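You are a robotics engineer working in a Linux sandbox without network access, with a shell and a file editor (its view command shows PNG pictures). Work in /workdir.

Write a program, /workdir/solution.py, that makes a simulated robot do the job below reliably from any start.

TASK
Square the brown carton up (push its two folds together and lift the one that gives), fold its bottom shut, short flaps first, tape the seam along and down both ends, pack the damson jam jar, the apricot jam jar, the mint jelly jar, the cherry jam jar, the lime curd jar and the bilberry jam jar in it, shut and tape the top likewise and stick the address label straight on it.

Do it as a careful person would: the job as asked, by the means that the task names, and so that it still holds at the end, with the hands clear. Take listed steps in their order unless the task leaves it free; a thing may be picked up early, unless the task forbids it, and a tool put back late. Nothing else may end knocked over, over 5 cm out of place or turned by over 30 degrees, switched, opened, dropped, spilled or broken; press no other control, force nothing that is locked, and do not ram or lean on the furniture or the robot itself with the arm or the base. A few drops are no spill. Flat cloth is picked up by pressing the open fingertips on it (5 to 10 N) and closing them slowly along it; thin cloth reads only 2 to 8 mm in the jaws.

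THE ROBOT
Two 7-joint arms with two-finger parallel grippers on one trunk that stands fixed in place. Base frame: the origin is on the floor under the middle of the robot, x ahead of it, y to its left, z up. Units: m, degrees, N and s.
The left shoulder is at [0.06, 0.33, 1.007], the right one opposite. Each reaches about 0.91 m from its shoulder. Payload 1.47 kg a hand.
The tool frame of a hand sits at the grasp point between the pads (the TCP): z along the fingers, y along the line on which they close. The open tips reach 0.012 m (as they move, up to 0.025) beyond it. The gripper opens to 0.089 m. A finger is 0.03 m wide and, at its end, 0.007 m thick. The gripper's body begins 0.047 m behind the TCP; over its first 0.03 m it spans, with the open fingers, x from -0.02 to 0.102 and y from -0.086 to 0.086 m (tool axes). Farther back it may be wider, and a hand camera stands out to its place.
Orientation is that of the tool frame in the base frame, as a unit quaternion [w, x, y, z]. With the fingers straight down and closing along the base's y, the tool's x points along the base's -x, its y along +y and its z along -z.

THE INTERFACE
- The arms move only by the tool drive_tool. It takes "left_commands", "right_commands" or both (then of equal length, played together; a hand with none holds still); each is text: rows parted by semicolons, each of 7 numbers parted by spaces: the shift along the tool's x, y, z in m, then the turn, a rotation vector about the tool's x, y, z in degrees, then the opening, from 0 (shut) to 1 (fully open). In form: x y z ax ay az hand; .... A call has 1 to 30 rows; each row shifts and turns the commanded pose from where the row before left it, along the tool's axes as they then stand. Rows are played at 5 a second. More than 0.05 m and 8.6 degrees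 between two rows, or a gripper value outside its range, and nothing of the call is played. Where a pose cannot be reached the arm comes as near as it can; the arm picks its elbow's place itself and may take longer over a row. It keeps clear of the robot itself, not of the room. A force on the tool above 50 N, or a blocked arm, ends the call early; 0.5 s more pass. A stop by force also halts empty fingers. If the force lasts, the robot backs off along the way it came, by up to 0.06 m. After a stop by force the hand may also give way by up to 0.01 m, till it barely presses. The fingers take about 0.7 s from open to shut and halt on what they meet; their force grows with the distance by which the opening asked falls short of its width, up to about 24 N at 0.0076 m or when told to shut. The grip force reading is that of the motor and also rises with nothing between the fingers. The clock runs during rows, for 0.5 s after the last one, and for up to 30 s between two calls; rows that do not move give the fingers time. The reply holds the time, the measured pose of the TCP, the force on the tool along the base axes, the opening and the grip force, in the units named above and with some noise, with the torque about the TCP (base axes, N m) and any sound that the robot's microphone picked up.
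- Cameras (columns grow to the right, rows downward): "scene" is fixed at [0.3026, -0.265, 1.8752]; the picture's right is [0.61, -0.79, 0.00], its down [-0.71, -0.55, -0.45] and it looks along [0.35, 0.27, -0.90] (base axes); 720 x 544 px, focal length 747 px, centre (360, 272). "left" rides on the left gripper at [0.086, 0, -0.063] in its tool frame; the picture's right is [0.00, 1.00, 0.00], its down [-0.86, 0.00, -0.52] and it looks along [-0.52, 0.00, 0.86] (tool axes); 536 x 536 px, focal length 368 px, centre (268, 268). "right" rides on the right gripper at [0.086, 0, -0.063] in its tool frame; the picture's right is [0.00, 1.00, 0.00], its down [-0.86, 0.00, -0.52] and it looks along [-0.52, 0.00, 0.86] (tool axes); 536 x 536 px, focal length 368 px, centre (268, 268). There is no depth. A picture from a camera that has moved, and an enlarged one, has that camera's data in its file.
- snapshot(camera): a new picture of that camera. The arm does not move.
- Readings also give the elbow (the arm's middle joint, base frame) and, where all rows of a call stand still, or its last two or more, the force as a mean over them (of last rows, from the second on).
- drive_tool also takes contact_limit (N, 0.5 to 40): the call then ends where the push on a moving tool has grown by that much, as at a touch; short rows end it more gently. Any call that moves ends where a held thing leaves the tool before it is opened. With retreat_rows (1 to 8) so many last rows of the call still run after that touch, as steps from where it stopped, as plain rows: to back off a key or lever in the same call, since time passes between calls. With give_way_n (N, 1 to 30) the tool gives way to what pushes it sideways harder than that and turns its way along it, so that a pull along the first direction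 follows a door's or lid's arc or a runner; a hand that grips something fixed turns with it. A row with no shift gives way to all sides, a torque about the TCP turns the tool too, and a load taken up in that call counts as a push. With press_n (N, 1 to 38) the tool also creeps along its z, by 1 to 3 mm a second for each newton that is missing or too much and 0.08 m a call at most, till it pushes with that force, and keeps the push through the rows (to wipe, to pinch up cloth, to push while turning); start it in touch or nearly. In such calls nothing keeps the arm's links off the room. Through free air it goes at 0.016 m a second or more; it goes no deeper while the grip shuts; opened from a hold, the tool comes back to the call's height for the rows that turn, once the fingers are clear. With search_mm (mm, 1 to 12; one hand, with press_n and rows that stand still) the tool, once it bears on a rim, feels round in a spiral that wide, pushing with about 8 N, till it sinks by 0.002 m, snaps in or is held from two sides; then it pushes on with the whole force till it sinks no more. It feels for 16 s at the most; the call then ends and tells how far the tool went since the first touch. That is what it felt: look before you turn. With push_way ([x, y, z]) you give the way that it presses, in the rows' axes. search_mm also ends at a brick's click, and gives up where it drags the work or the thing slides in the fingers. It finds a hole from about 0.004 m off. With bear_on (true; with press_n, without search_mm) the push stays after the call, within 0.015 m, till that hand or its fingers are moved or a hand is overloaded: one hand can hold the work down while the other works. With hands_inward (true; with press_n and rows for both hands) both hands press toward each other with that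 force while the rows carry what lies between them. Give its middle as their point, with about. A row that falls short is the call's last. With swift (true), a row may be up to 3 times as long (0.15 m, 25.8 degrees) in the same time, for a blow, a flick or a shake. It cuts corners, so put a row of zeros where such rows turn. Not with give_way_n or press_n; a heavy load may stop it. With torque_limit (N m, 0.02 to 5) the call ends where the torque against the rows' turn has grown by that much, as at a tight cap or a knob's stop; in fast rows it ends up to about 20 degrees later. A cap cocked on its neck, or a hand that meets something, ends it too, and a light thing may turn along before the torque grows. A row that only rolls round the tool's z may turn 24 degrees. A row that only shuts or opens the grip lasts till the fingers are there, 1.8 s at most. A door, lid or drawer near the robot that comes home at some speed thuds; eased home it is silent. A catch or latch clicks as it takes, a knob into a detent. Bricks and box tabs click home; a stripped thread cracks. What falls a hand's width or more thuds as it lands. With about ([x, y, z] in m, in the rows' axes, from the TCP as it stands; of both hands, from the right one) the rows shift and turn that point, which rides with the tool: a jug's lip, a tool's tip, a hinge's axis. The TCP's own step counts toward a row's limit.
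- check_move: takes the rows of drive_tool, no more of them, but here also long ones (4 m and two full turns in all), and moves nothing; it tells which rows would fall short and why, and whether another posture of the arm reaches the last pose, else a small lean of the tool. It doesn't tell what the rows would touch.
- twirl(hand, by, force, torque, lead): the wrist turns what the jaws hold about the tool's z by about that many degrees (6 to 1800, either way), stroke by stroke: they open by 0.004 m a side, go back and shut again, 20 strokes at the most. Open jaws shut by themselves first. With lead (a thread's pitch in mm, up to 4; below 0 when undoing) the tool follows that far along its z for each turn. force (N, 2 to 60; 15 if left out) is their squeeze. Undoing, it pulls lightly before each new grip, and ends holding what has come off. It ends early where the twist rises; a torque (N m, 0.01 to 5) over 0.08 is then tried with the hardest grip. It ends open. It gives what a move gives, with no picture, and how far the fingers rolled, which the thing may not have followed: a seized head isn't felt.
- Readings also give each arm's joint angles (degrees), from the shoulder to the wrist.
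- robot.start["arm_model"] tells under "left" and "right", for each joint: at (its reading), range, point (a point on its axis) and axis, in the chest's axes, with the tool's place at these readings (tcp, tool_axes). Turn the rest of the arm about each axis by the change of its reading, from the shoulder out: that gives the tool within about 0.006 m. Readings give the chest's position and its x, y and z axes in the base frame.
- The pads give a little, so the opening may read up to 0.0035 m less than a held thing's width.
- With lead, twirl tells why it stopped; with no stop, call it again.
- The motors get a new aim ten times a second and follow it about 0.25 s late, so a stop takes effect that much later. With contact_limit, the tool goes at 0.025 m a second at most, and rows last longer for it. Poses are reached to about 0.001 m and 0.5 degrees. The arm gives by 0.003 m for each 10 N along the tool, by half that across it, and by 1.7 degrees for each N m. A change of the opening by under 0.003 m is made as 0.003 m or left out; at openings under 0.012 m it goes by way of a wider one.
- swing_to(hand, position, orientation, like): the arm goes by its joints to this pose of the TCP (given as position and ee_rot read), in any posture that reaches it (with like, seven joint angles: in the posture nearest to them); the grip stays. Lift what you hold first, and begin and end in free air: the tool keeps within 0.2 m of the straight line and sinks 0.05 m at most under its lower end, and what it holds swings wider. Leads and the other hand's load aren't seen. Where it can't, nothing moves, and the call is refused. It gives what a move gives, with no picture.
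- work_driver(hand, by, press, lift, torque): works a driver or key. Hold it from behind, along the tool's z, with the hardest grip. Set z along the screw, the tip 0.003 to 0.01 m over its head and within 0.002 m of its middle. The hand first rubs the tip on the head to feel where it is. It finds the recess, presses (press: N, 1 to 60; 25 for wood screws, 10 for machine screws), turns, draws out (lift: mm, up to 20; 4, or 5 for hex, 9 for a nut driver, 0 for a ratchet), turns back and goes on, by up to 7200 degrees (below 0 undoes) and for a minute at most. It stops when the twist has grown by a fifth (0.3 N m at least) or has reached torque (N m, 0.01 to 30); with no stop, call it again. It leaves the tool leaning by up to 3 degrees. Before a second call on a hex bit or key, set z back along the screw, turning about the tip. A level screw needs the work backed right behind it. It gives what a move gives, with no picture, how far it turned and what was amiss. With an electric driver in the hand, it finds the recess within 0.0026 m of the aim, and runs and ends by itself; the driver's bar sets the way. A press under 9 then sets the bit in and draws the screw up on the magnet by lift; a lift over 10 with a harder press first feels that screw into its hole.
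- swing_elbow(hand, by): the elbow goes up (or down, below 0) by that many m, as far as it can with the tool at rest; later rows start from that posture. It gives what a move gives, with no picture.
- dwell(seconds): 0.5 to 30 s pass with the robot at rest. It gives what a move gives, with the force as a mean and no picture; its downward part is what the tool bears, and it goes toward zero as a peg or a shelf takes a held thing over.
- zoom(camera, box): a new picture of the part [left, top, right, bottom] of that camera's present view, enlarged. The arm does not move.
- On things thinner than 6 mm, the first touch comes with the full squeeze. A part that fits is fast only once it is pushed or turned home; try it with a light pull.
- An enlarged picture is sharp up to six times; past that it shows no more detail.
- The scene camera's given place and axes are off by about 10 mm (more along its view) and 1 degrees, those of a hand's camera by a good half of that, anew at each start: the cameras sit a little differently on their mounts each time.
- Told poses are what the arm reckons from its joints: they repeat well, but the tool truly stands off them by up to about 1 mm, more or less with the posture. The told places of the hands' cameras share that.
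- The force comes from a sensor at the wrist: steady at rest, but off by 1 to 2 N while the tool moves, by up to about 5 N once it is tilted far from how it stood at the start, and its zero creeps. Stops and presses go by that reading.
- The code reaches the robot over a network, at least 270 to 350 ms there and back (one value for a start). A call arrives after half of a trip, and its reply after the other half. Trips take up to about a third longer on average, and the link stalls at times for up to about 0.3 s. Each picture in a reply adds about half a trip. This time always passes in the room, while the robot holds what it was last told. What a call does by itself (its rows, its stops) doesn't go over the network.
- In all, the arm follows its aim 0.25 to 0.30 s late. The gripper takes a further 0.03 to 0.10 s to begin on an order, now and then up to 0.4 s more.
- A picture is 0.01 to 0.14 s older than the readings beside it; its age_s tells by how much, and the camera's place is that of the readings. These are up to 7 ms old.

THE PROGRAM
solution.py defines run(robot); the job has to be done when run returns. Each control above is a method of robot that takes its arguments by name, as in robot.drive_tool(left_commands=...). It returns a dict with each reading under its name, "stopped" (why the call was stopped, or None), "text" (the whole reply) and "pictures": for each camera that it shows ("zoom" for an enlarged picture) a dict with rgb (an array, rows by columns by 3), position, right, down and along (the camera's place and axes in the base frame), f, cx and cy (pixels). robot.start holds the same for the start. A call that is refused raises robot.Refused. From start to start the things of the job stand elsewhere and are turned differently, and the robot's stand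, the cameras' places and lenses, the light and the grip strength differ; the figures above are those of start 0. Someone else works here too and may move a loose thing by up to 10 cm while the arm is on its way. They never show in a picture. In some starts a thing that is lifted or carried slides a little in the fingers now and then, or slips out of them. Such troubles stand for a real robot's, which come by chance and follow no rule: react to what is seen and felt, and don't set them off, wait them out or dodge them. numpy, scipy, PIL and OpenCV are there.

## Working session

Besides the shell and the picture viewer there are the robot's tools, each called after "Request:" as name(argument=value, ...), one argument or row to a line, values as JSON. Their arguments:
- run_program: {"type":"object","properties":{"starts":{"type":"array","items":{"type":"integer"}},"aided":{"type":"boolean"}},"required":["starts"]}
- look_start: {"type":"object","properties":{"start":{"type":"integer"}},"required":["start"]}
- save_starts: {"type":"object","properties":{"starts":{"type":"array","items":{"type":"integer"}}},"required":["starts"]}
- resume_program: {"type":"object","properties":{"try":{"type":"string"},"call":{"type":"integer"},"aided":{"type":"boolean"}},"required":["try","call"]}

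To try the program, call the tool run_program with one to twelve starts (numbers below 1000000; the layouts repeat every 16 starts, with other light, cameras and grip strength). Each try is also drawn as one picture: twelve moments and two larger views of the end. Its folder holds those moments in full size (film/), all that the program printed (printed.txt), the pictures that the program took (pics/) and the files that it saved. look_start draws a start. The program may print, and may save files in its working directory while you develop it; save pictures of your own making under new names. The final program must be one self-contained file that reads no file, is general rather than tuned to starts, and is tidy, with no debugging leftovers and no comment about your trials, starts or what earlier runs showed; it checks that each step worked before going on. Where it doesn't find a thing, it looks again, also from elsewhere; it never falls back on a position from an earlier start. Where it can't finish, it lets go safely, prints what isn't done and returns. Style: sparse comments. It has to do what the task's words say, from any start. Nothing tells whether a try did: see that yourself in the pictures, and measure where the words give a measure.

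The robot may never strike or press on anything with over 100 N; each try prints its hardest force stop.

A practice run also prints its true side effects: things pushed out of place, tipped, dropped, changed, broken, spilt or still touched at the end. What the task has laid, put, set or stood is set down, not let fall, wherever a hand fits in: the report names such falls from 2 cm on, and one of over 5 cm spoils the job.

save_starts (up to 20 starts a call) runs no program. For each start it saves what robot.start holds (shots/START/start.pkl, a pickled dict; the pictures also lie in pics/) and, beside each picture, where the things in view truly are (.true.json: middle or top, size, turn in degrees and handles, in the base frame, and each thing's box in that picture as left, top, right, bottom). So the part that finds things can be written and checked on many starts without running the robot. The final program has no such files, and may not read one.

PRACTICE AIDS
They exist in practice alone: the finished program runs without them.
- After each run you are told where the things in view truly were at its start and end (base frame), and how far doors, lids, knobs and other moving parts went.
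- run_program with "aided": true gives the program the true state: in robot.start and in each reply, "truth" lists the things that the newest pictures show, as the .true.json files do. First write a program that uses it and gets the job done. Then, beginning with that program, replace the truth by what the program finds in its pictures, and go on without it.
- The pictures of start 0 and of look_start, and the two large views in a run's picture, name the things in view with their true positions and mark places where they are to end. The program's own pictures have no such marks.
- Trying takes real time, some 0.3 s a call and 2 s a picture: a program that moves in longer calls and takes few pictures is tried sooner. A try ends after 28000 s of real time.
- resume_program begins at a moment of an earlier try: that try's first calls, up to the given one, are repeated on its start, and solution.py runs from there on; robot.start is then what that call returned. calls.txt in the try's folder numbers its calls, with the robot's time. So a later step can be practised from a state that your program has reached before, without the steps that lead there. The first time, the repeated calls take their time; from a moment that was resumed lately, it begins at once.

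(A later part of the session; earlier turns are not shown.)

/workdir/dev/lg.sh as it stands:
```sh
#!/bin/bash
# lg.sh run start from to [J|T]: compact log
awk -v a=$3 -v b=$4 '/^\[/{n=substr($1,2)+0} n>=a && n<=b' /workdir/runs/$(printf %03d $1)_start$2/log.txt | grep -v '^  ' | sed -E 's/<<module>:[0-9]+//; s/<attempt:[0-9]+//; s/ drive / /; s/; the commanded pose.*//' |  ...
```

```bash
cd /workdir/dev; ./lg.sh 51 11 348 374 | cut -c1-220; echo; ./lg.sh 51 13 285 310 J | cut -c1-300
```

```text
[348 t=873] look_at_carton:941<find_carton:948 | L 0.449 0.225 0.991 F(0.0 0.6 0.5) o=88.8 | R 0.450 -0.192 0.993 F(-0.1 -0.9 0.0) o=88.8 
[349 t=873] snaps look_at_carton:942<find_carton:948 left Bt=90 Bw=88 Fb=90 Ft=90 Lt=90 Rt=90 Rw=92 in [0.551, 0.017, 0.748] yaw 165.0 tilt 90
[350 t=873] snaps look_at_carton:942<find_carton:948 right Bt=90 Bw=88 Fb=90 Ft=90 Lt=90 Rt=90 Rw=92 in [0.551, 0.017, 0.748] yaw 165.0 tilt 90
CARTON shut 350 2 height 0.7925 expected 0.553 0.016 -15.288 true 0.551 0.017 -15.000 err 3.5 -0.8 -0.4
VISION taped_share 1.0
=== STEP 20 stick the label on stick_label after call 350
[351 t=880] rest:260<lay_label:1402 | L 0.420 0.331 1.118 F(0.5 1.1 0.7) o=88.8 | R 0.420 -0.330 1.122 F(0.4 -0.2 -0.5) o=88.8 
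[352 t=882] look_down:935<lay_label:1403 | L 0.578 0.428 0.976 F(0.3 0.6 0.3) o=88.8 
[353 t=882] snaps look_down:936<lay_label:1403 left Bb=90 Bt=90 Bw=88 Ft=90 Rt=90 in [0.551, 0.017, 0.748] yaw 165.0 tilt 90
VISION find_label [0.62  0.427 0.908 1.521]
[354 t=887] travel:1078<lay_label:1419 | L 0.514 0.434 0.848 F(0.8 0.1 0.2) o=52.9 
[355 t=889] lay_label:1420<stick_label:1446 | L 0.563 0.435 0.838 F(0.5 0.8 0.2) o=52.9 
[356 t=892] lay_label:1421<stick_label:1446 | L 0.563 0.435 0.838 F(0.3 0.5 0.6) o=0.5 
[357 t=896] lay_label:1422<stick_label:1446 | L 0.493 0.434 1.008 F(0.4 0.8 0.1) o=0.5 
[358 t=900] travel:1078<lay_label:1425 | L 0.535 0.071 0.960 F(0.5 0.8 0.5) o=0.5 
[359 t=905] lay_label:1426<stick_label:1446 | L 0.495 0.082 0.870 F(0.3 0.6 0.5) o=0.5 
[360 t=908] travel:1078<lay_label:1427 | R 0.584 -0.057 0.912 F(0.2 -0.5 -0.1) o=0.0 
[361 t=910] lay_label:1428<stick_label:1446 | R 0.583 0.043 0.869 F(0.1 -0.2 0.4) o=0.0 
[362 t=912] lay_label:1429<stick_label:1446 | L 0.496 0.082 0.870 F(0.3 0.9 0.4) o=12.0 
[363 t=914] lay_label:1431<stick_label:1446 | L 0.471 0.089 0.886 F(0.9 0.6 0.3) o=12.0 
[364 t=917] lay_label:1432<stick_label:1446 | L 0.486 0.296 1.002 F(0.4 0.5 0.2) o=12.0 
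[365 t=920] stick_label:1448 | R 0.548 0.053 0.869 F(0.4 -0.5 -0.3) o=0.0 
[366 t=922] stick_label:1448 | R 0.511 0.063 0.869 F(0.3 -1.2 -0.4) o=0.0 
[367 t=923] stick_label:1449 | R 0.512 0.062 0.948 F(0.4 -0.9 -0.9) o=0.0 
[368 t=927] rest:260<seen_label:1437 | L 0.419 0.330 1.118 F(0.8 0.3 0.1) o=88.8 | R 0.420 -0.330 1.121 F(0.1 0.2 -0.3) o=88.3 
[369 t=934] swing rest:265<seen_label:1437 | L 0.420 0.330 1.120 F(0.4 0.5 0.3) o=88.8 
[370 t=936] look_down:935<seen_label:1438 | L 0.507 0.058 1.045 F(0.5 0.4 0.2) o=88.8 
[371 t=936] snaps look_down:936<seen_label:1438 left Bb=90 Bt=90 Bw=88 Ft=90 Lt=90 Rt=90 Rw=92 in [0.551, 0.017, 0.748] yaw 165.0 tilt 90
VISION find_label [5.354e-01 5.468e-02 7.160e+01 2.216e-01]
[372 t=940] rest:260<seen_label:1439 | L 0.419 0.330 1.120 F(0.0 0.7 0.3) o=88.8 | R 0.421 -0.329 1.121 F(0.0 0.0 -0.2) o=88.3 
SNAG ('the label does not lie straight on the carton',) stick_label 1452
[373 t=942] let_go:1461 | L 0.419 0.329 1.120 F(0.4 0.6 0.1) o=88.8 | R 0.421 -0.329 1.121 F(0.1 -0.3 -0.2) o=88.3 
[374 t=944] let_go:1462 | L 0.420 0.329 1.239 F(0.8 0.5 0.1) o=88.8 | R 0.421 -0.330 1.242 F(0.3 -0.6 -0.2) o=88.3 

[285 t=700] snaps pack:1194 right Bt=-33 Bw=89 Ft=-32 Lt=-0 Lw=91 Rt=-0 in [0.63, 0.012, 0.748] yaw -179.0 tilt 90
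PACKED [1, 0, 0, 1, 1, 1] ['apricot jam', 'mint jelly'] 42,0 42,58 -42,58 -41,-54 -40,3 41,-56
[286 t=704] pack:1195 | R 0.481 -0.301 1.020 F(0.6 -0.5 -0.9) o=88.7 J(-14 -17 15 127 9 63 -93) 
=== STEP 17 shut the top check_packing after call 286
[287 t=707] rest:260<check_packing:1210 | L 0.420 0.330 1.120 F(0.8 0.2 -0.3) o=88.7 J(90 54 -131 110 40 107 -41) | R 0.421 -0.330 1.121 F(0.6 -0.4 -0.6) o=88.7 J(-30 -24 23 113 9 89 -10) 
[288 t=711] swing rest:265<check_packing:1210 | L 0.420 0.330 1.120 F(0.4 -0.1 -0.1) o=88.7 J(0 -22 -0 113 -0 89 0) 
[289 t=713] swing rest:265<check_packing:1210 | R 0.420 -0.330 1.120 F(0.5 -0.7 -0.4) o=88.7 J(0 -22 0 113 -0 88 0) 
[290 t=716] look_down:935<check_packing:1211 | L 0.591 0.014 1.054 F(0.5 -0.1 -0.2) o=88.7 J(13 10 25 102 -30 47 53) 
[291 t=716] snaps look_down:936<check_packing:1211 left Bt=-33 Bw=89 Ft=-32 Lt=-0 Lw=91 Rt=-0 Rw=91 in [0.63, 0.012, 0.748] yaw -179.0 tilt 90
[292 t=721] look_at_carton:941<find_carton:948 | L 0.528 0.223 0.992 F(0.5 -0.1 -0.2) o=88.7 J(5 -4 -16 140 88 66 -133) | R 0.527 -0.194 0.993 F(0.7 -0.3 -0.3) o=88.7 J(30 -6 -36 141 90 61 -133) 
[293 t=721] snaps look_at_carton:942<find_carton:948 left Bt=-33 Bw=89 Fb=90 Ft=-32 Rt=-0 Rw=91 in [0.63, 0.012, 0.748] yaw -179.0 tilt 90
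[294 t=721] snaps look_at_carton:942<find_carton:948 right Bt=-33 Bw=89 Fb=90 Ft=-32 Rt=-0 Rw=91 in [0.63, 0.012, 0.748] yaw -179.0 tilt 90
CARTON spread 294 2 height 0.7925 expected 0.632 0.014 -0.136 true 0.630 0.012 1.000 err 1.6 2.1 -1.2
PACKED [3, 3, 3, 3, 3, 3] [] 41,-1 42,57 -41,56 -41,-56 -41,1 41,-57
=== STEP 18 shut the top fold after call 294
[295 t=732] fold:1296 | L 0.741 0.039 0.902 F(0.3 0.2 -0.3) o=88.7 J(27 39 -7 84 33 30 -98) | R 0.460 0.026 0.909 F(0.7 -0.5 -0.2) o=0.0 J(-55 -45 109 124 136 -4 -77) 
[296 t=736] fold:1298 | L 0.637 0.041 0.852 F(5.8 -0.1 2.0) o=88.7 J(27 35 -8 91 33 50 -90) | R 0.549 0.027 0.867 F(-2.5 -0.2 5.3) o=0.0 J(-73 -57 115 114 135 6 -73) 
[297 t=742] fold:1302 | R 0.611 -0.023 0.886 F(1.1 -3.7 2.8) o=0.0 J(-13 92 105 50 125 -68 -149) 
[298 t=744] fold:1302 | R 0.611 -0.021 0.881 F(1.0 -3.2 3.5) o=0.0 J(-12 92 105 50 125 -67 -149) 
[299 t=749] fold:1304 | L 0.613 0.185 0.893 F(0.5 0.3 -0.3) o=0.0 J(10 29 -17 102 67 76 -40) | R 0.610 -0.018 0.866 F(0.7 -1.9 4.0) o=0.0 J(-12 94 104 50 124 -66 -150) 
[300 t=752] fold:1306 | L 0.615 0.049 0.867 F(0.9 3.3 5.1) o=0.0 J(21 33 -12 101 75 63 -36) 
[301 t=755] fold:1307 | L 0.612 0.168 0.998 F(0.4 -0.6 -0.7) o=0.0 J(12 20 -18 99 62 80 -28) | R 0.610 -0.140 1.000 F(1.0 0.2 -0.5) o=0.0 J(-20 82 111 45 129 -83 -149) 
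[302 t=758] look_at_carton:941<find_carton:948 | L 0.536 0.217 0.992 F(0.2 0.3 -0.3) o=80.9 J(8 -3 -18 137 86 66 -123) | R 0.540 -0.183 0.995 F(0.6 0.0 -0.5) o=81.2 J(-50 118 133 118 94 -71 -175) right hand out of reach, approached as far as the arm can: row 1
SNAG ('a hand did not reach its goal',) go 206
CARTON folded 302 2 height 0.7925 expected 0.632 0.014 -0.242 true 0.630 0.012 1.000 err 1.6 2.1 -1.2
[303 t=760] let_go:1461 | L 0.536 0.218 0.992 F(0.2 0.2 -0.1) o=88.7 J(8 -3 -18 137 85 66 -123) | R 0.540 -0.183 0.994 F(0.7 0.0 -0.5) o=88.7 J(-50 118 133 118 94 -71 -175) 
[304 t=762] let_go:1462 | L 0.519 0.251 1.086 F(0.0 0.1 -0.2) o=88.7 J(5 -14 -20 134 74 69 -108) | R 0.525 -0.218 1.089 F(0.8 0.2 -0.4) o=88.7 J(-54 101 137 111 108 -70 -174) 
[305 t=766] rest:260<let_go:1465 | L 0.420 0.330 1.122 F(0.3 0.1 -0.4) o=88.7 J(-11 -22 8 113 3 89 -3) | R 0.420 -0.331 1.120 F(0.6 -0.4 -0.5) o=88.7 J(-58 25 87 83 154 -95 -154) 
[306 t=772] swing rest:265<let_go:1465 | R 0.420 -0.330 1.120 F(0.8 -0.2 -0.2) o=88.7 J(0 -22 -0 113 0 89 0) 
[307 t=773] rest:260<look_round:917 | L 0.420 0.330 1.121 F(0.2 0.1 -0.2) o=88.7 J(-11 -22 8 113 3 89 -3) | R 0.420 -0.330 1.120 F(0.7 -0.4 -0.5) o=88.7 J(0 -22 0 114 -0 88 0) 
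[308 t=777] look_round:926<survey:997 | L 0.592 0.474 1.115 F(0.4 0.1 -0.2) o=88.7 J(-29 35 -7 54 46 115 -115) | R 0.577 -0.171 1.097 F(0.7 -0.4 -0.4) o=88.7 J(19 27 22 66 -43 109 124) 
[309 t=777] snaps look_round:927<survey:997 left Bt=44 Fb=90 Ft=51 Lt=88 Rt=88 Rw=91 in [0.629, 0.013, 0.748] yaw -179.0 tilt 90
[310 t=777] snaps look_round:927<survey:997 right Bt=44 Fb=90 Ft=51 Lt=88 Rt=88 Rw=91 in [0.629, 0.013, 0.748] yaw -179.0 tilt 90
```

```bash
cd /workdir/dev; ./lg.sh 51 55 335 378 | cut -c1-220
```

```text
[335 t=843] take_gun:1354<tape:1369 | R 0.569 -0.401 0.849 F(-0.7 -0.6 -3.9) o=22.1 
[336 t=847] tape:1371 | R 0.528 -0.263 0.949 F(-0.9 -1.8 -5.5) o=22.1 
[337 t=847] snaps check_seat:1357<tape:1372 right Bt=45 Fb=90 Ft=51 Lt=89 Lw=92 Rt=89 in [0.55, 0.012, 0.748] yaw 165.0 gun [0.587, -0.281, 0.965] tilt 90 tilt 90
HUB 0.2
[338 t=850] tape:1373 | L 0.491 0.028 0.973 F(-0.4 1.0 -0.1) o=88.3 
[339 t=854] tape:1374 | L 0.486 0.029 0.873 F(-0.6 1.8 12.4) o=36.3 
[340 t=858] come:835<tape:1375 | L 0.486 0.029 0.873 F(-0.5 1.7 12.1) o=36.3 | R 0.694 -0.029 1.096 F(-0.9 -1.1 -5.0) o=22.1 
[341 t=858] snaps check_seat:1357<tape:1376 right Bt=90 Bw=88 Ft=90 Lt=90 Rt=90 Rw=92 in [0.55, 0.012, 0.748] yaw 165.0 gun [0.721, -0.038, 1.037] tilt 90 tilt 90
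HUB 1.0
[342 t=861] climb:857<tape:1377 | L 0.486 0.029 0.873 F(-0.3 1.6 12.0) o=36.3 | R 0.705 -0.032 1.001 F(-0.8 -1.2 -4.9) o=22.1 
[343 t=862] roll:840<climb:860 | L 0.486 0.029 0.873 F(-0.4 1.7 12.2) o=36.3 | R 0.692 -0.030 1.001 F(2.0 -2.1 -5.3) o=22.1 
[344 t=864] roll:840<bear:849 | L 0.486 0.029 0.873 F(-0.7 1.7 12.3) o=36.3 | R 0.688 -0.029 1.002 F(4.0 -2.9 -5.6) o=22.1 heard: rip
[345 t=866] roll:840<climb:862 | L 0.486 0.029 0.873 F(-0.5 1.6 12.4) o=36.3 | R 0.686 -0.029 1.021 F(3.8 -2.9 -5.4) o=22.1 heard: rip
[346 t=868] roll:840<climb:865 | L 0.486 0.029 0.873 F(-0.7 1.7 12.1) o=36.3 | R 0.680 -0.027 1.061 F(2.8 -2.7 -2.2) o=22.1 heard: rip
[347 t=870] roll:840<bear:849 | L 0.486 0.029 0.873 F(-0.5 1.8 12.2) o=36.3 | R 0.679 -0.027 1.061 F(4.0 -3.0 -1.2) o=22.1 
[348 t=871] roll:840<bear:849 | L 0.486 0.029 0.873 F(-0.6 1.8 12.2) o=36.3 | R 0.679 -0.027 1.060 F(3.9 -3.1 -0.6) o=22.1 
[349 t=873] roll:840<bear:849 | L 0.486 0.029 0.873 F(-0.8 1.7 12.3) o=36.3 | R 0.679 -0.027 1.058 F(4.5 -2.6 -1.1) o=22.1 
[350 t=874] roll:840<bear:849 | L 0.486 0.029 0.873 F(-0.5 1.6 12.3) o=36.3 | R 0.679 -0.026 1.057 F(5.0 -3.1 -1.8) o=22.1 
[351 t=876] roll:840<bear:849 | L 0.486 0.029 0.873 F(-0.4 1.7 12.1) o=36.3 | R 0.680 -0.027 1.057 F(4.6 -3.0 0.8) o=22.1 
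[352 t=879] roll:840<climb:867 | L 0.486 0.029 0.873 F(0.1 1.6 11.4) o=36.1 | R 0.608 -0.003 1.064 F(1.4 -2.0 11.2) o=22.1 heard: rip
[353 t=884] tape:1379 | L 0.615 0.160 0.931 F(1.2 0.6 0.5) o=45.3 | R 0.607 -0.003 1.064 F(0.9 -2.1 10.9) o=22.1 
[354 t=889] roll:840<tape:1380 | R 0.444 0.043 1.037 F(-0.2 -1.7 3.3) o=22.8 heard: rip, rip, rip
[355 t=894] roll:840<tape:1381 | R 0.311 0.080 0.985 F(-0.2 -2.0 1.7) o=22.8 heard: rip, rip, rip
[356 t=897] tape:1382 | L 0.575 0.014 0.872 F(-1.7 1.9 11.8) o=44.9 
[357 t=901] descend:874<tape:1383 | L 0.575 0.014 0.872 F(-1.7 1.8 11.5) o=44.9 | R 0.254 0.096 0.939 F(-0.6 -1.9 -5.2) o=22.1 heard: rip
[358 t=902] roll:840<bear:849 | L 0.575 0.014 0.872 F(-1.7 1.9 11.7) o=44.9 | R 0.255 0.096 0.941 F(-3.8 -0.7 -4.9) o=22.1 
[359 t=904] roll:840<bear:849 | L 0.575 0.014 0.872 F(-1.6 1.7 11.7) o=44.9 | R 0.256 0.095 0.940 F(-5.4 -0.1 -4.6) o=22.1 heard: rip
[360 t=905] roll:840<descend:876 | L 0.575 0.014 0.872 F(-1.6 1.7 11.7) o=44.9 | R 0.256 0.095 0.924 F(-4.7 0.1 -4.7) o=22.1 heard: rip
[361 t=907] roll:840<descend:877 | L 0.575 0.014 0.872 F(-1.3 1.7 11.5) o=44.9 | R 0.257 0.095 0.904 F(-4.9 -0.7 -4.7) o=22.1 heard: rip, snap, rip
[362 t=909] descend:880<tape:1383 | L 0.575 0.014 0.872 F(-1.7 1.7 11.9) o=44.9 | R 0.330 0.074 0.976 F(-4.9 -0.4 -4.5) o=22.1 heard: snap
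[363 t=910] descend:883<tape:1383 | L 0.575 0.014 0.872 F(-1.3 1.5 11.7) o=44.9 | R 0.342 0.071 0.983 F(-5.3 -0.1 -4.8) o=22.1 
[364 t=915] leave:894<leave:1597 | L 0.576 0.014 0.872 F(-2.0 2.2 12.3) o=44.9 | R 0.527 -0.263 0.949 F(-1.1 -1.2 -5.5) o=22.1 
OFFSET 1.8 0.0 -1.3 (-0.123, 0.005, 180, 34)
[365 t=915] snaps leave:1597<tape:1386 right Bt=90 Bw=88 Ft=90 Lt=90 Lw=92 Rt=90 in [0.55, 0.011, 0.748] yaw 165.0 gun [0.587, -0.282, 0.965] tilt 90 tilt 90
HUB 2.0
[366 t=919] travel:1078<put:1118 | L 0.576 0.014 0.872 F(-1.6 1.9 11.4) o=44.9 | R 0.569 -0.400 0.859 F(-0.7 -0.1 -4.3) o=22.1 
[367 t=920] set_down:1111<put:1119 | L 0.576 0.014 0.872 F(-1.6 1.9 12.0) o=44.9 | R 0.569 -0.401 0.799 F(-0.1 -0.5 -3.9) o=21.6 
[368 t=923] set_down:1112<put:1119 | R 0.569 -0.401 0.768 F(-0.5 -0.5 -2.8) o=21.6 TOUCH
[369 t=924] set_down:1112<put:1119 | L 0.576 0.014 0.872 F(-1.1 0.3 12.2) o=44.9 
[370 t=926] release:255<put:1120 | L 0.576 0.014 0.872 F(-1.0 0.3 11.9) o=44.9 | R 0.570 -0.400 0.769 F(-0.6 -0.9 -0.1) o=36.1 
[371 t=927] put:1121<tape:1387 | L 0.576 0.014 0.872 F(-1.0 0.2 12.4) o=44.9 | R 0.570 -0.401 0.869 F(-0.5 -0.1 -0.4) o=36.1 
[372 t=929] tape:1388 | L 0.614 0.159 0.991 F(1.2 0.7 0.0) o=43.9 
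[373 t=934] rest:260<tape:1389 | L 0.419 0.330 1.119 F(0.0 0.3 0.5) o=88.3 | R 0.419 -0.329 1.120 F(-0.5 -0.3 -0.5) o=88.8 
[374 t=938] look_at_carton:941<find_carton:948 | L 0.449 0.219 0.990 F(1.0 1.4 -0.1) o=88.3 | R 0.447 -0.197 0.992 F(-0.8 -1.1 -1.2) o=88.8 
[375 t=938] snaps look_at_carton:942<find_carton:948 left Bt=90 Bw=88 Fb=90 Ft=90 Lt=90 Rt=90 Rw=92 in [0.55, 0.011, 0.748] yaw 165.0 tilt 90
[376 t=938] snaps look_at_carton:942<find_carton:948 right Bt=90 Bw=88 Fb=90 Ft=90 Lt=90 Rt=90 Rw=92 in [0.55, 0.011, 0.748] yaw 165.0 tilt 90
CARTON shut 376 2 height 0.7925 expected 0.553 0.011 -15.622 true 0.550 0.011 -15.000 err 2.3 0.2 -0.5
VISION taped_share 1.0
SNAG ('the tape does not cover the seam',) tape 1391
[377 t=943] let_go:1461 | L 0.449 0.219 0.990 F(0.8 1.3 -0.3) o=88.3 | R 0.447 -0.197 0.992 F(-0.7 -1.0 -1.1) o=88.8 
[378 t=945] let_go:1462 | L 0.430 0.254 1.082 F(0.8 1.4 -0.5) o=88.3 | R 0.430 -0.232 1.084 F(-0.6 -1.3 -1.3) o=88.8 
```

```bash
cd /workdir/dev; for r in 051_start28 051_start52 051_start55 051_start11 050_start15 050_start13 049_start9 049_start10; do echo $r; awk '/STEP 20/{f=1} f' ../runs/$r/log.txt | grep "lay_label\|stick_label" | grep -v "snaps\|rest\|look_down" | sed -E 's/ [JT]\([^)]*\)//g; s/drive //' | sed -n '6,13p' | awk '{printf "%s %s %s %s %s %s %s| ", $5,$8,$9,$10,$11,$12, ""} END{print ""}'; done; grep -n "CARTON\|STEP\|SNAG" ../runs/051_start13/log.txt | sed -n 1,32p | cut -c1-160
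```

```text
051_start28
L 0.957 F(-0.3 1.3 -0.8) o=0.4 | L 0.874 F(-0.2 1.8 11.7) o=0.4 | L 0.873 F(-1.2 1.9 12.5) o=0.4 | L 0.873 F(-0.4 1.6 12.1) o=0.4 | L 0.876 F(2.1 1.2 5.2) o=10.9 | L 0.883 F(-0.2 1.2 -0.7) o=12.1 | L 1.000 F(-0.9 0.2 -1.1) o=12.1 | R 0.868 F(-0.3 -0.3 3.6) o=0.0 | 
051_start52
L 0.961 F(-1.0 -1.1 0.6) o=0.3 | L 0.870 F(-0.8 -1.1 0.5) o=0.3 | R 0.910 F(0.2 0.3 0.4) o=0.0 | R 0.869 F(-0.5 0.8 3.5) o=0.0 | L 0.871 F(-0.9 -1.3 0.5) o=11.9 | L 0.887 F(-0.7 -1.2 0.3) o=11.9 | L 1.004 F(-0.9 -0.1 0.8) o=11.9 | R 0.869 F(-0.8 -0.1 3.6) o=0.0 | 
051_start55
L 0.961 F(-2.0 1.0 -1.1) o=0.5 | L 0.871 F(-1.9 0.8 -1.1) o=0.5 | R 0.911 F(-0.3 -0.7 0.0) o=0.0 | R 0.870 F(-1.3 -0.2 2.4) o=0.0 | L 0.871 F(-1.9 0.9 -1.5) o=12.0 | L 0.886 F(-1.9 1.0 -1.1) o=12.0 | L 1.002 F(-0.1 0.3 0.3) o=12.0 | R 0.870 F(-0.6 -0.9 1.8) o=0.0 | 
051_start11
L 0.960 F(0.5 0.8 0.5) o=0.5 | L 0.870 F(0.3 0.6 0.5) o=0.5 | R 0.912 F(0.2 -0.5 -0.1) o=0.0 | R 0.869 F(0.1 -0.2 0.4) o=0.0 | L 0.870 F(0.3 0.9 0.4) o=12.0 | L 0.886 F(0.9 0.6 0.3) o=12.0 | L 1.002 F(0.4 0.5 0.2) o=12.0 | R 0.869 F(0.4 -0.5 -0.3) o=0.0 | 
050_start15
L 0.962 F(0.2 -0.6 -0.6) o=0.4 | L 0.872 F(0.2 -0.6 -0.6) o=0.4 | R 0.909 F(-0.5 0.9 0.5) o=0.0 | R 0.869 F(-1.6 1.1 4.0) o=0.0 | L 0.872 F(0.4 -1.1 -0.8) o=12.1 | L 0.888 F(0.4 -1.0 -0.8) o=12.1 | L 1.003 F(0.2 -0.7 -0.2) o=12.1 | R 0.869 F(-1.9 -0.2 4.9) o=0.0 | 
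050_start13
L 0.962 F(0.2 0.2 -0.5) o=0.3 | L 0.872 F(0.1 0.0 -0.1) o=0.3 | R 0.911 F(0.2 0.1 0.0) o=0.0 | R 0.870 F(0.2 0.4 3.0) o=0.0 | L 0.872 F(0.3 0.4 -0.2) o=11.9 | L 0.888 F(0.4 0.1 -0.2) o=11.9 | L 1.005 F(0.4 0.2 0.2) o=11.9 | R 0.869 F(-0.8 -0.9 3.4) o=0.0 | 
049_start9
L 0.958 F(0.1 0.0 0.5) o=0.4 | L 0.873 F(-1.3 0.9 10.6) o=0.4 | L 0.873 F(-0.4 1.1 11.0) o=0.4 | L 0.873 F(0.6 0.9 10.4) o=0.4 | L 0.873 F(-0.9 -0.4 1.1) o=11.8 | L 0.884 F(0.1 -0.1 0.1) o=11.8 | L 1.000 F(0.1 -0.3 0.3) o=11.8 | R 0.869 F(-0.7 -0.4 3.5) o=0.0 | 
049_start10
L 0.959 F(0.6 0.5 -1.6) o=0.3 | L 0.872 F(0.5 2.1 5.0) o=0.3 | R 0.910 F(1.5 0.9 0.5) o=0.0 | R 0.869 F(0.5 0.7 3.2) o=0.0 | L 0.872 F(0.4 0.6 -1.6) o=11.9 | L 0.885 F(0.9 0.3 -1.5) o=11.9 | L 1.001 F(0.3 0.1 -0.4) o=11.9 | R 0.869 F(1.2 -0.1 3.4) o=0.0 | 
1:=== STEP 0 square the carton up survey after call 0
28:=== STEP 1 square the carton up square after call 23
112:=== STEP 2 square the carton up find_carton after call 103
117:CARTON tube 106 2 height 0.828 expected 0.555 -0.069 0.000 true 0.556 -0.054 0.000 err -0.1 -20.6 -0.4
118:=== STEP 3 fold the bottom shut stand_up after call 106
127:=== STEP 4 fold the bottom shut find_carton after call 114
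131:CARTON open 117 2 height 0.876 expected 0.530 0.030 -90.000 true 0.531 0.031 -90.000 err 1.5 -3.4 0.3
132:=== STEP 5 fold the bottom shut spread_flaps after call 117
143:CARTON spread 127 2 height 0.876 expected 0.555 0.010 -15.000 true 0.547 0.011 -15.000 err 3.6 -1.0 -0.9
144:=== STEP 6 fold the bottom shut fold after call 127
155:CARTON folded 137 2 height 0.876 expected 0.551 0.010 -15.892 true 0.561 0.015 -11.000 err -2.1 3.7 1.9
156:=== STEP 7 tape the bottom tape after call 137
212:CARTON shut 185 2 height 0.876 expected 0.559 0.019 -9.063 true 0.561 0.015 -11.000 err -1.8 0.9 1.5
214:=== STEP 8 turn the carton over turn_over after call 185
224:=== STEP 9 turn the carton over find_carton after call 194
231:CARTON open 200 2 height 0.7925 expected 0.555 0.010 -15.000 true 0.630 0.012 2.000 err 1.6 1.1 -1.4
232:=== STEP 10 turn the carton over spread_flaps after call 200
240:CARTON spread 207 2 height 0.7925 expected 0.632 0.013 0.637 true 0.630 0.012 1.000 err 1.6 1.6 -1.1
241:=== STEP 11 pack the damson jam jar  after call 207
257:=== STEP 12 pack the apricot jam jar  after call 221
272:=== STEP 13 pack the mint jelly jar  after call 234
287:=== STEP 14 pack the cherry jam jar  after call 247
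302:=== STEP 15 pack the lime curd jar  after call 260
317:=== STEP 16 pack the bilberry jam jar  after call 273
332:=== STEP 17 shut the top check_packing after call 286
341:CARTON spread 294 2 height 0.7925 expected 0.632 0.014 -0.136 true 0.630 0.012 1.000 err 1.6 2.1 -1.2
343:=== STEP 18 shut the top fold after call 294
352:SNAG ('a hand did not reach its goal',) go 206
353:CARTON folded 302 2 height 0.7925 expected 0.632 0.014 -0.242 true 0.630 0.012 1.000 err 1.6 2.1 -1.2
379:SNAG ('the carton is not to be seen',) find_carton 960
380:CARTON spread 325 2 height 0.7925 expected 0.632 0.014 -0.242 true 0.629 0.013 1.000 err 3.1 0.3 -2.1
405:SNAG ('the carton is not to be seen',) find_carton 960
```

```bash
cd /workdir/dev; ./lg.sh 51 13 186 200 | cut -c1-220; ./lg.sh 51 55 186 200 | grep turn_over | cut -c1-220; grep -h "CARTON open" ../runs/0{44,49,50,51}_*/log.txt | grep 0.7925 | cut -c1-120
```

```text
[186 t=453] turn_over:1320 | L 0.582 0.149 0.870 F(0.4 0.0 0.2) o=47.6 | R 0.537 -0.117 0.871 F(0.8 0.0 0.0) o=50.5 
[187 t=455] turn_over:1321 | L 0.578 0.130 0.870 F(-0.7 7.7 0.0) o=48.4 | R 0.542 -0.098 0.872 F(1.4 -8.1 0.5) o=48.7 
[188 t=457] turn_over:1323 | L 0.578 0.130 0.953 F(0.0 8.4 -0.6) o=48.4 | R 0.543 -0.099 0.954 F(1.0 -8.4 -0.7) o=48.4 
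[189 t=462] turn_over:1324 | L 0.583 0.123 0.938 F(0.4 1.4 -0.9) o=47.6 | R 0.535 -0.098 0.940 F(0.4 -1.1 -0.7) o=47.6 stopped in row 16 (right hand): the held thing left the tool
[190 t=465] turn_over:1324 | L 0.586 0.122 0.955 F(2.9 7.8 -0.5) o=48.1 | R 0.527 -0.100 0.955 F(-2.4 -8.1 -0.7) o=48.1 
[191 t=468] turn_over:1325 | L 0.586 0.122 0.845 F(1.2 8.2 3.3) o=48.4 | R 0.526 -0.101 0.845 F(-2.5 -7.8 4.2) o=48.7 
[192 t=469] turn_over:1326 | L 0.585 0.122 0.829 F(1.1 7.8 2.3) o=48.4 | R 0.526 -0.100 0.829 F(-2.5 -7.7 2.9) o=48.7 
[193 t=471] turn_over:1327 | L 0.589 0.140 0.827 F(0.4 0.0 -0.1) o=47.6 | R 0.520 -0.120 0.828 F(0.9 -0.2 0.0) o=47.6 
[194 t=474] turn_over:1328 | L 0.603 0.189 1.015 F(0.5 0.1 -0.1) o=47.6 | R 0.507 -0.168 1.015 F(0.8 -0.2 -0.2) o=47.6 
=== STEP 9 turn the carton over find_carton after call 194
[195 t=478] look_at_carton:941<find_carton:948 | L 0.451 0.218 0.992 F(0.4 0.3 0.0) o=88.7 | R 0.451 -0.199 0.993 F(1.1 -0.1 -0.5) o=88.7 
[196 t=478] snaps look_at_carton:942<find_carton:948 left Bt=1 Bw=89 Ft=1 Rb=90 Rt=0 Rw=91 in [0.63, 0.012, 0.748] yaw -178.0 tilt 90
[197 t=478] snaps look_at_carton:942<find_carton:948 right Bt=1 Bw=89 Ft=1 Rb=90 Rt=0 Rw=91 in [0.63, 0.012, 0.748] yaw -178.0 tilt 90
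[198 t=484] look_at_carton:941<find_carton:948 | L 0.525 0.222 0.992 F(0.2 -0.1 0.0) o=88.7 | R 0.525 -0.195 0.992 F(0.8 -0.2 -0.3) o=88.7 
[199 t=484] snaps look_at_carton:942<find_carton:948 left Bt=1 Bw=89 Fb=90 Ft=1 Rt=0 Rw=91 in [0.63, 0.012, 0.748] yaw -178.0 tilt 90
[200 t=484] snaps look_at_carton:942<find_carton:948 right Bt=1 Bw=89 Fb=90 Ft=1 Rt=0 Rw=91 in [0.63, 0.012, 0.748] yaw -178.0 tilt 90
CARTON open 200 2 height 0.7925 expected 0.555 0.010 -15.000 true 0.630 0.012 2.000 err 1.6 1.1 -1.4
=== STEP 10 turn the carton over spread_flaps after call 200
CARTON open 205 2 height 0.7925 expected 0.555 0.010 -15.000 true 0.553 0.010 -15.000 err 0.8 1.7 -0.3
CARTON open 170 2 height 0.7925 expected 0.555 0.010 -15.000 true 0.556 0.009 -15.000 err 0.6 0.3 0.5
CARTON open 172 2 height 0.7925 expected 0.555 0.010 -15.000 true 0.553 0.011 -15.000 err 2.5 -1.8 -0.5
CARTON open 149 2 height 0.7925 expected 0.555 0.010 -15.000 true 0.555 0.011 -15.000 err 2.1 -2.2 0.4
CARTON open 190 2 height 0.7925 expected 0.555 0.010 -15.000 true 0.551 0.012 -15.000 err 1.9 -0.4 -0.8
CARTON open 225 2 height 0.7925 expected 0.597 0.010 -15.000 true 0.594 0.011 -15.000 err -1.0 0.9 0.2
CARTON open 187 2 height 0.7925 expected 0.555 0.010 -15.000 true 0.556 0.009 -15.000 err 0.2 0.5 0.2
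CARTON open 187 2 height 0.7925 expected 0.555 0.010 -15.000 true 0.554 0.011 -15.000 err 0.2 1.9 0.0
CARTON open 192 2 height 0.7925 expected 0.600 0.010 -15.000 true 0.597 0.011 -15.000 err 1.6 -0.5 0.1
CARTON open 178 2 height 0.7925 expected 0.555 0.010 -15.000 true 0.556 0.010 -14.000 err 2.4 -1.3 -0.6
CARTON open 187 2 height 0.7925 expected 0.555 0.010 -15.000 true 0.551 0.011 -15.000 err 1.3 -0.8 -0.3
CARTON open 223 2 height 0.7925 expected 0.555 0.010 -15.000 true 0.554 0.011 -15.000 err 3.0 -1.0 -0.3
CARTON open 197 2 height 0.7925 expected 0.555 0.010 -15.000 true 0.554 0.011 -15.000 err 1.0 0.5 -0.2
CARTON open 200 2 height 0.7925 expected 0.555 0.010 -15.000 true 0.630 0.012 2.000 err 1.6 1.1 -1.4
CARTON open 233 2 height 0.7925 expected 0.555 0.010 -15.000 true 0.555 0.009 -15.000 err 1.6 -1.7 0.4
CARTON open 212 2 height 0.7925 expected 0.597 0.010 -15.000 true 0.600 0.009 -15.000 err 0.1 1.3 0.2
CARTON open 184 2 height 0.7925 expected 0.555 0.010 -15.000 true 0.552 0.012 -15.000 err 2.7 -2.8 -0.1
```

```bash
cd /workdir/dev; grep "left the tool" ../runs/04[2-9]_*/log.txt ../runs/05*/log.txt | sed -E 's/ [JT]\([^)]*\)//g; s#../runs/##; s#/log.txt##; s/; the commanded.*//; s/: the held thing left the tool//' | cut -c1-230; sed -n 185,200p ../runs/051_start13/calls.txt | cut -c1-200; ls ../runs/051_start13/film
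```

```text
042_start16:[189 t=496] drive pack:951<attempt:1235 | L 0.717 0.300 0.953 F(-0.1 -0.6 -0.5) o=34.4 stopped in row 4 (left hand)
042_start18:[40 t=83] drive travel:867<make_room:933 | L 0.491 0.224 0.886 F(0.2 0.3 0.2) o=34.0 stopped in row 5 (left hand)
043_start34:[134 t=306] drive stand_up:1144<attempt:1368 | L 0.530 0.187 0.876 F(1.1 0.5 0.4) o=48.8 | R 0.530 -0.127 0.875 F(-2.1 -1.8 -1.0) o=48.8 stopped in row 3 (left hand)
043_start34:[342 t=897] drive tape:1293<attempt:1368 | L 0.576 0.057 0.930 F(0.2 -0.3 0.9) o=44.4 | R 0.336 0.069 1.042 F(-1.9 -1.7 -5.5) o=22.1 stopped in row 3 (left hand)
043_start35:[301 t=795] drive tape:1240<attempt:1368 | L 0.484 0.028 0.875 F(-2.5 1.3 5.6) o=34.5 stopped in row 15 (left hand)
043_start35:[319 t=847] drive tape:1293<attempt:1368 | L 0.573 0.022 0.897 F(-0.3 -0.3 -0.3) o=44.1 | R 0.337 0.067 1.002 F(0.2 0.3 -4.2) o=21.9 stopped in row 4 (left hand)
044_start49:[93 t=202] drive slide_flat:1114<make_room:1046 | L 0.486 -0.041 0.851 F(-0.1 -0.3 0.4) o=70.9 stopped in row 3 (left hand)
044_start49:[129 t=295] drive stand_up:1155<attempt:1381 | L 0.528 0.178 0.881 F(-0.5 -0.5 2.2) o=49.2 | R 0.529 -0.132 0.875 F(-0.3 1.0 -1.7) o=48.8 stopped in row 4 (right hand)
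044_start52:[22 t=49] drive lift:993<pick_jar:987 | R 0.584 -0.371 0.870 F(-0.1 0.2 -0.4) o=34.0 stopped in row 4 (right hand)
044_start52:[169 t=375] drive stand_up:1155<attempt:1381 | L 0.572 0.188 0.876 F(0.6 -0.5 -0.9) o=48.9 | R 0.571 -0.128 0.875 F(0.1 1.3 -0.3) o=48.9 stopped in row 3 (right hand)
044_start55:[132 t=324] drive tape:1252<attempt:1381 | L 0.493 0.029 0.959 F(-2.5 1.9 5.4) o=34.0 stopped in row 15 (left hand)
044_start55:[151 t=378] drive tape:1305<attempt:1381 | L 0.584 0.058 1.012 F(1.3 0.7 0.5) o=44.4 | R 0.342 0.058 1.126 F(-1.0 -1.6 -5.5) o=22.1 stopped in row 3 (left hand)
044_start56:[290 t=749] drive tape:1252<attempt:1381 | L 0.489 0.035 0.875 F(-2.7 2.1 5.7) o=36.0 stopped in row 15 (left hand)
044_start56:[310 t=804] drive tape:1305<attempt:1381 | L 0.578 0.060 0.927 F(-0.4 0.4 -0.1) o=44.4 | R 0.339 0.069 1.042 F(1.3 -4.8 -3.9) o=22.0 stopped in row 3 (left hand)
049_start10:[243 t=604] drive pick_jar:1070<pack:1151 | R 0.495 -0.320 0.869 F(0.9 0.2 -0.4) o=34.3 stopped in row 4 (right hand)
049_start52:[79 t=170] drive pick_jar:1070<park:1092 | R 0.811 -0.360 0.865 F(0.8 -0.1 -0.1) o=34.0 stopped in row 4 (right hand)
049_start9:[328 t=807] drive tape:1349<attempt:1435 | L 0.586 0.055 0.917 F(0.8 -0.1 -0.2) o=42.2 stopped in row 3 (left hand)
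050_start13:[166 t=403] drive tape:1355<attempt:1441 | L 0.591 0.072 1.009 F(-0.1 0.4 0.8) o=43.2 stopped in row 3 (left hand)
050_start14:[147 t=366] drive tape:1342<attempt:1441 | L 0.541 0.029 0.960 F(-4.2 1.2 5.0) o=34.0 stopped in row 15 (left hand)
050_start14:[171 t=427] drive tape:1355<attempt:1441 | L 0.641 0.069 1.003 F(1.0 0.5 -0.2) o=44.4 stopped in row 3 (left hand)
050_start14:[329 t=847] drive tape:1355<attempt:1441 | L 0.630 0.061 0.923 F(1.7 0.9 -0.3) o=44.4 stopped in row 3 (left hand)
050_start15:[320 t=801] drive tape:1355<attempt:1441 | L 0.591 0.062 0.921 F(-0.4 -1.0 -0.2) o=44.8 stopped in row 3 (left hand)
050_start28:[107 t=236] drive stand_up:1235<attempt:1441 | L 0.530 0.188 0.875 F(-0.6 -0.2 0.1) o=48.8 | R 0.531 -0.130 0.875 F(1.3 0.8 0.2) o=48.8 stopped in row 4 (left hand)
050_start28:[347 t=863] drive come:820<tape:1344 | R 0.641 -0.230 1.118 F(1.4 0.4 0.2) o=5.1 heard: thud, thud stopped in row 18 (right hand)
051_start10:[140 t=321] drive stand_up:1265<attempt:1473 | L 0.530 0.187 0.876 F(1.2 2.0 -0.4) o=49.3 | R 0.530 -0.128 0.876 F(2.3 1.8 0.1) o=49.0 stopped in row 3 (left hand)
051_start10:[302 t=750] drive pick_jar:1103<pack:1184 | R 0.553 -0.566 0.872 F(0.7 0.4 0.4) o=33.7 stopped in row 4 (right hand)
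051_start10:[365 t=922] drive tape:1371<attempt:1473 | R 0.551 -0.359 0.898 F(2.3 1.4 0.4) o=5.4 stopped in row 6 (right hand)
051_start11:[114 t=261] drive stand_up:1265<attempt:1473 | L 0.530 0.188 0.876 F(-0.2 -0.1 0.1) o=48.8 | R 0.530 -0.128 0.876 F(-0.9 -1.1 0.1) o=48.8 stopped in row 3 (right hand)
051_start13:[189 t=462] drive turn_over:1324<attempt:1473 | L 0.583 0.123 0.938 F(0.4 1.4 -0.9) o=47.6 | R 0.535 -0.098 0.940 F(0.4 -1.1 -0.7) o=47.6 stopped in row 16 (right hand)
051_start13:[485 t=1178] drive tape:1374<attempt:1473 | L 0.591 0.019 0.876 F(-1.3 1.2 4.9) o=34.8 stopped in row 15 (left hand)
051_start28:[287 t=686] drive pack:1187<attempt:1473 | R 0.552 -0.271 0.999 F(0.0 -0.1 -0.2) o=33.5 heard: thud stopped in row 5 (right hand)
051_start28:[380 t=929] drive tape:1374<attempt:1473 | L 0.487 0.024 0.875 F(-1.6 1.3 4.8) o=35.5 stopped in row 15 (left hand)
051_start28:[381 t=930] drive tape:1374<attempt:1473 | L 0.487 0.024 0.875 F(-2.7 1.4 5.7) o=35.5 stopped in row 1 (left hand)
051_start52:[127 t=292] drive stand_up:1265<attempt:1473 | L 0.572 0.189 0.876 F(0.4 -0.5 -0.7) o=48.9 | R 0.571 -0.129 0.876 F(0.6 1.1 0.4) o=48.9 stopped in row 4 (right hand)
051_start52:[204 t=506] drive turn_over:1324<attempt:1473 | L 0.620 0.125 0.938 F(0.4 0.7 -1.1) o=47.5 | R 0.576 -0.097 0.941 F(-0.2 0.2 -0.7) o=47.5 stopped in row 13 (right hand)
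051_start52:[227 t=566] drive pack:1187<attempt:1473 | L 0.530 0.283 0.877 F(0.0 -0.2 -0.2) o=33.5 stopped in row 1 (left hand)
051_start55:[102 t=232] drive stand_up:1265<attempt:1473 | L 0.530 0.189 0.876 F(1.7 1.2 0.0) o=49.2 | R 0.529 -0.130 0.876 F(-0.7 -1.6 -1.0) o=48.3 stopped in row 4 (right hand)
185 443.7 s snapshot
186 452.7 s drive_tool
187 455.4 s drive_tool
188 457.3 s drive_tool
189 461.7 s drive_tool
190 465.4 s drive_tool
191 467.5 s drive_tool
192 469.4 s drive_tool
193 471.1 s drive_tool
194 474.0 s drive_tool
195 477.5 s drive_tool
196 477.8 s snapshot
197 478.3 s snapshot
198 484.3 s drive_tool
199 484.6 s snapshot
200 485.1 s snapshot
00_0s.png
01_55s.png
02_89s.png
03_144s.png
04_231s.png
05_336s.png
06_530s.png
07_691s.png
08_865s.png
09_1069s.png
10_1254s.png
11_1404s.png
```

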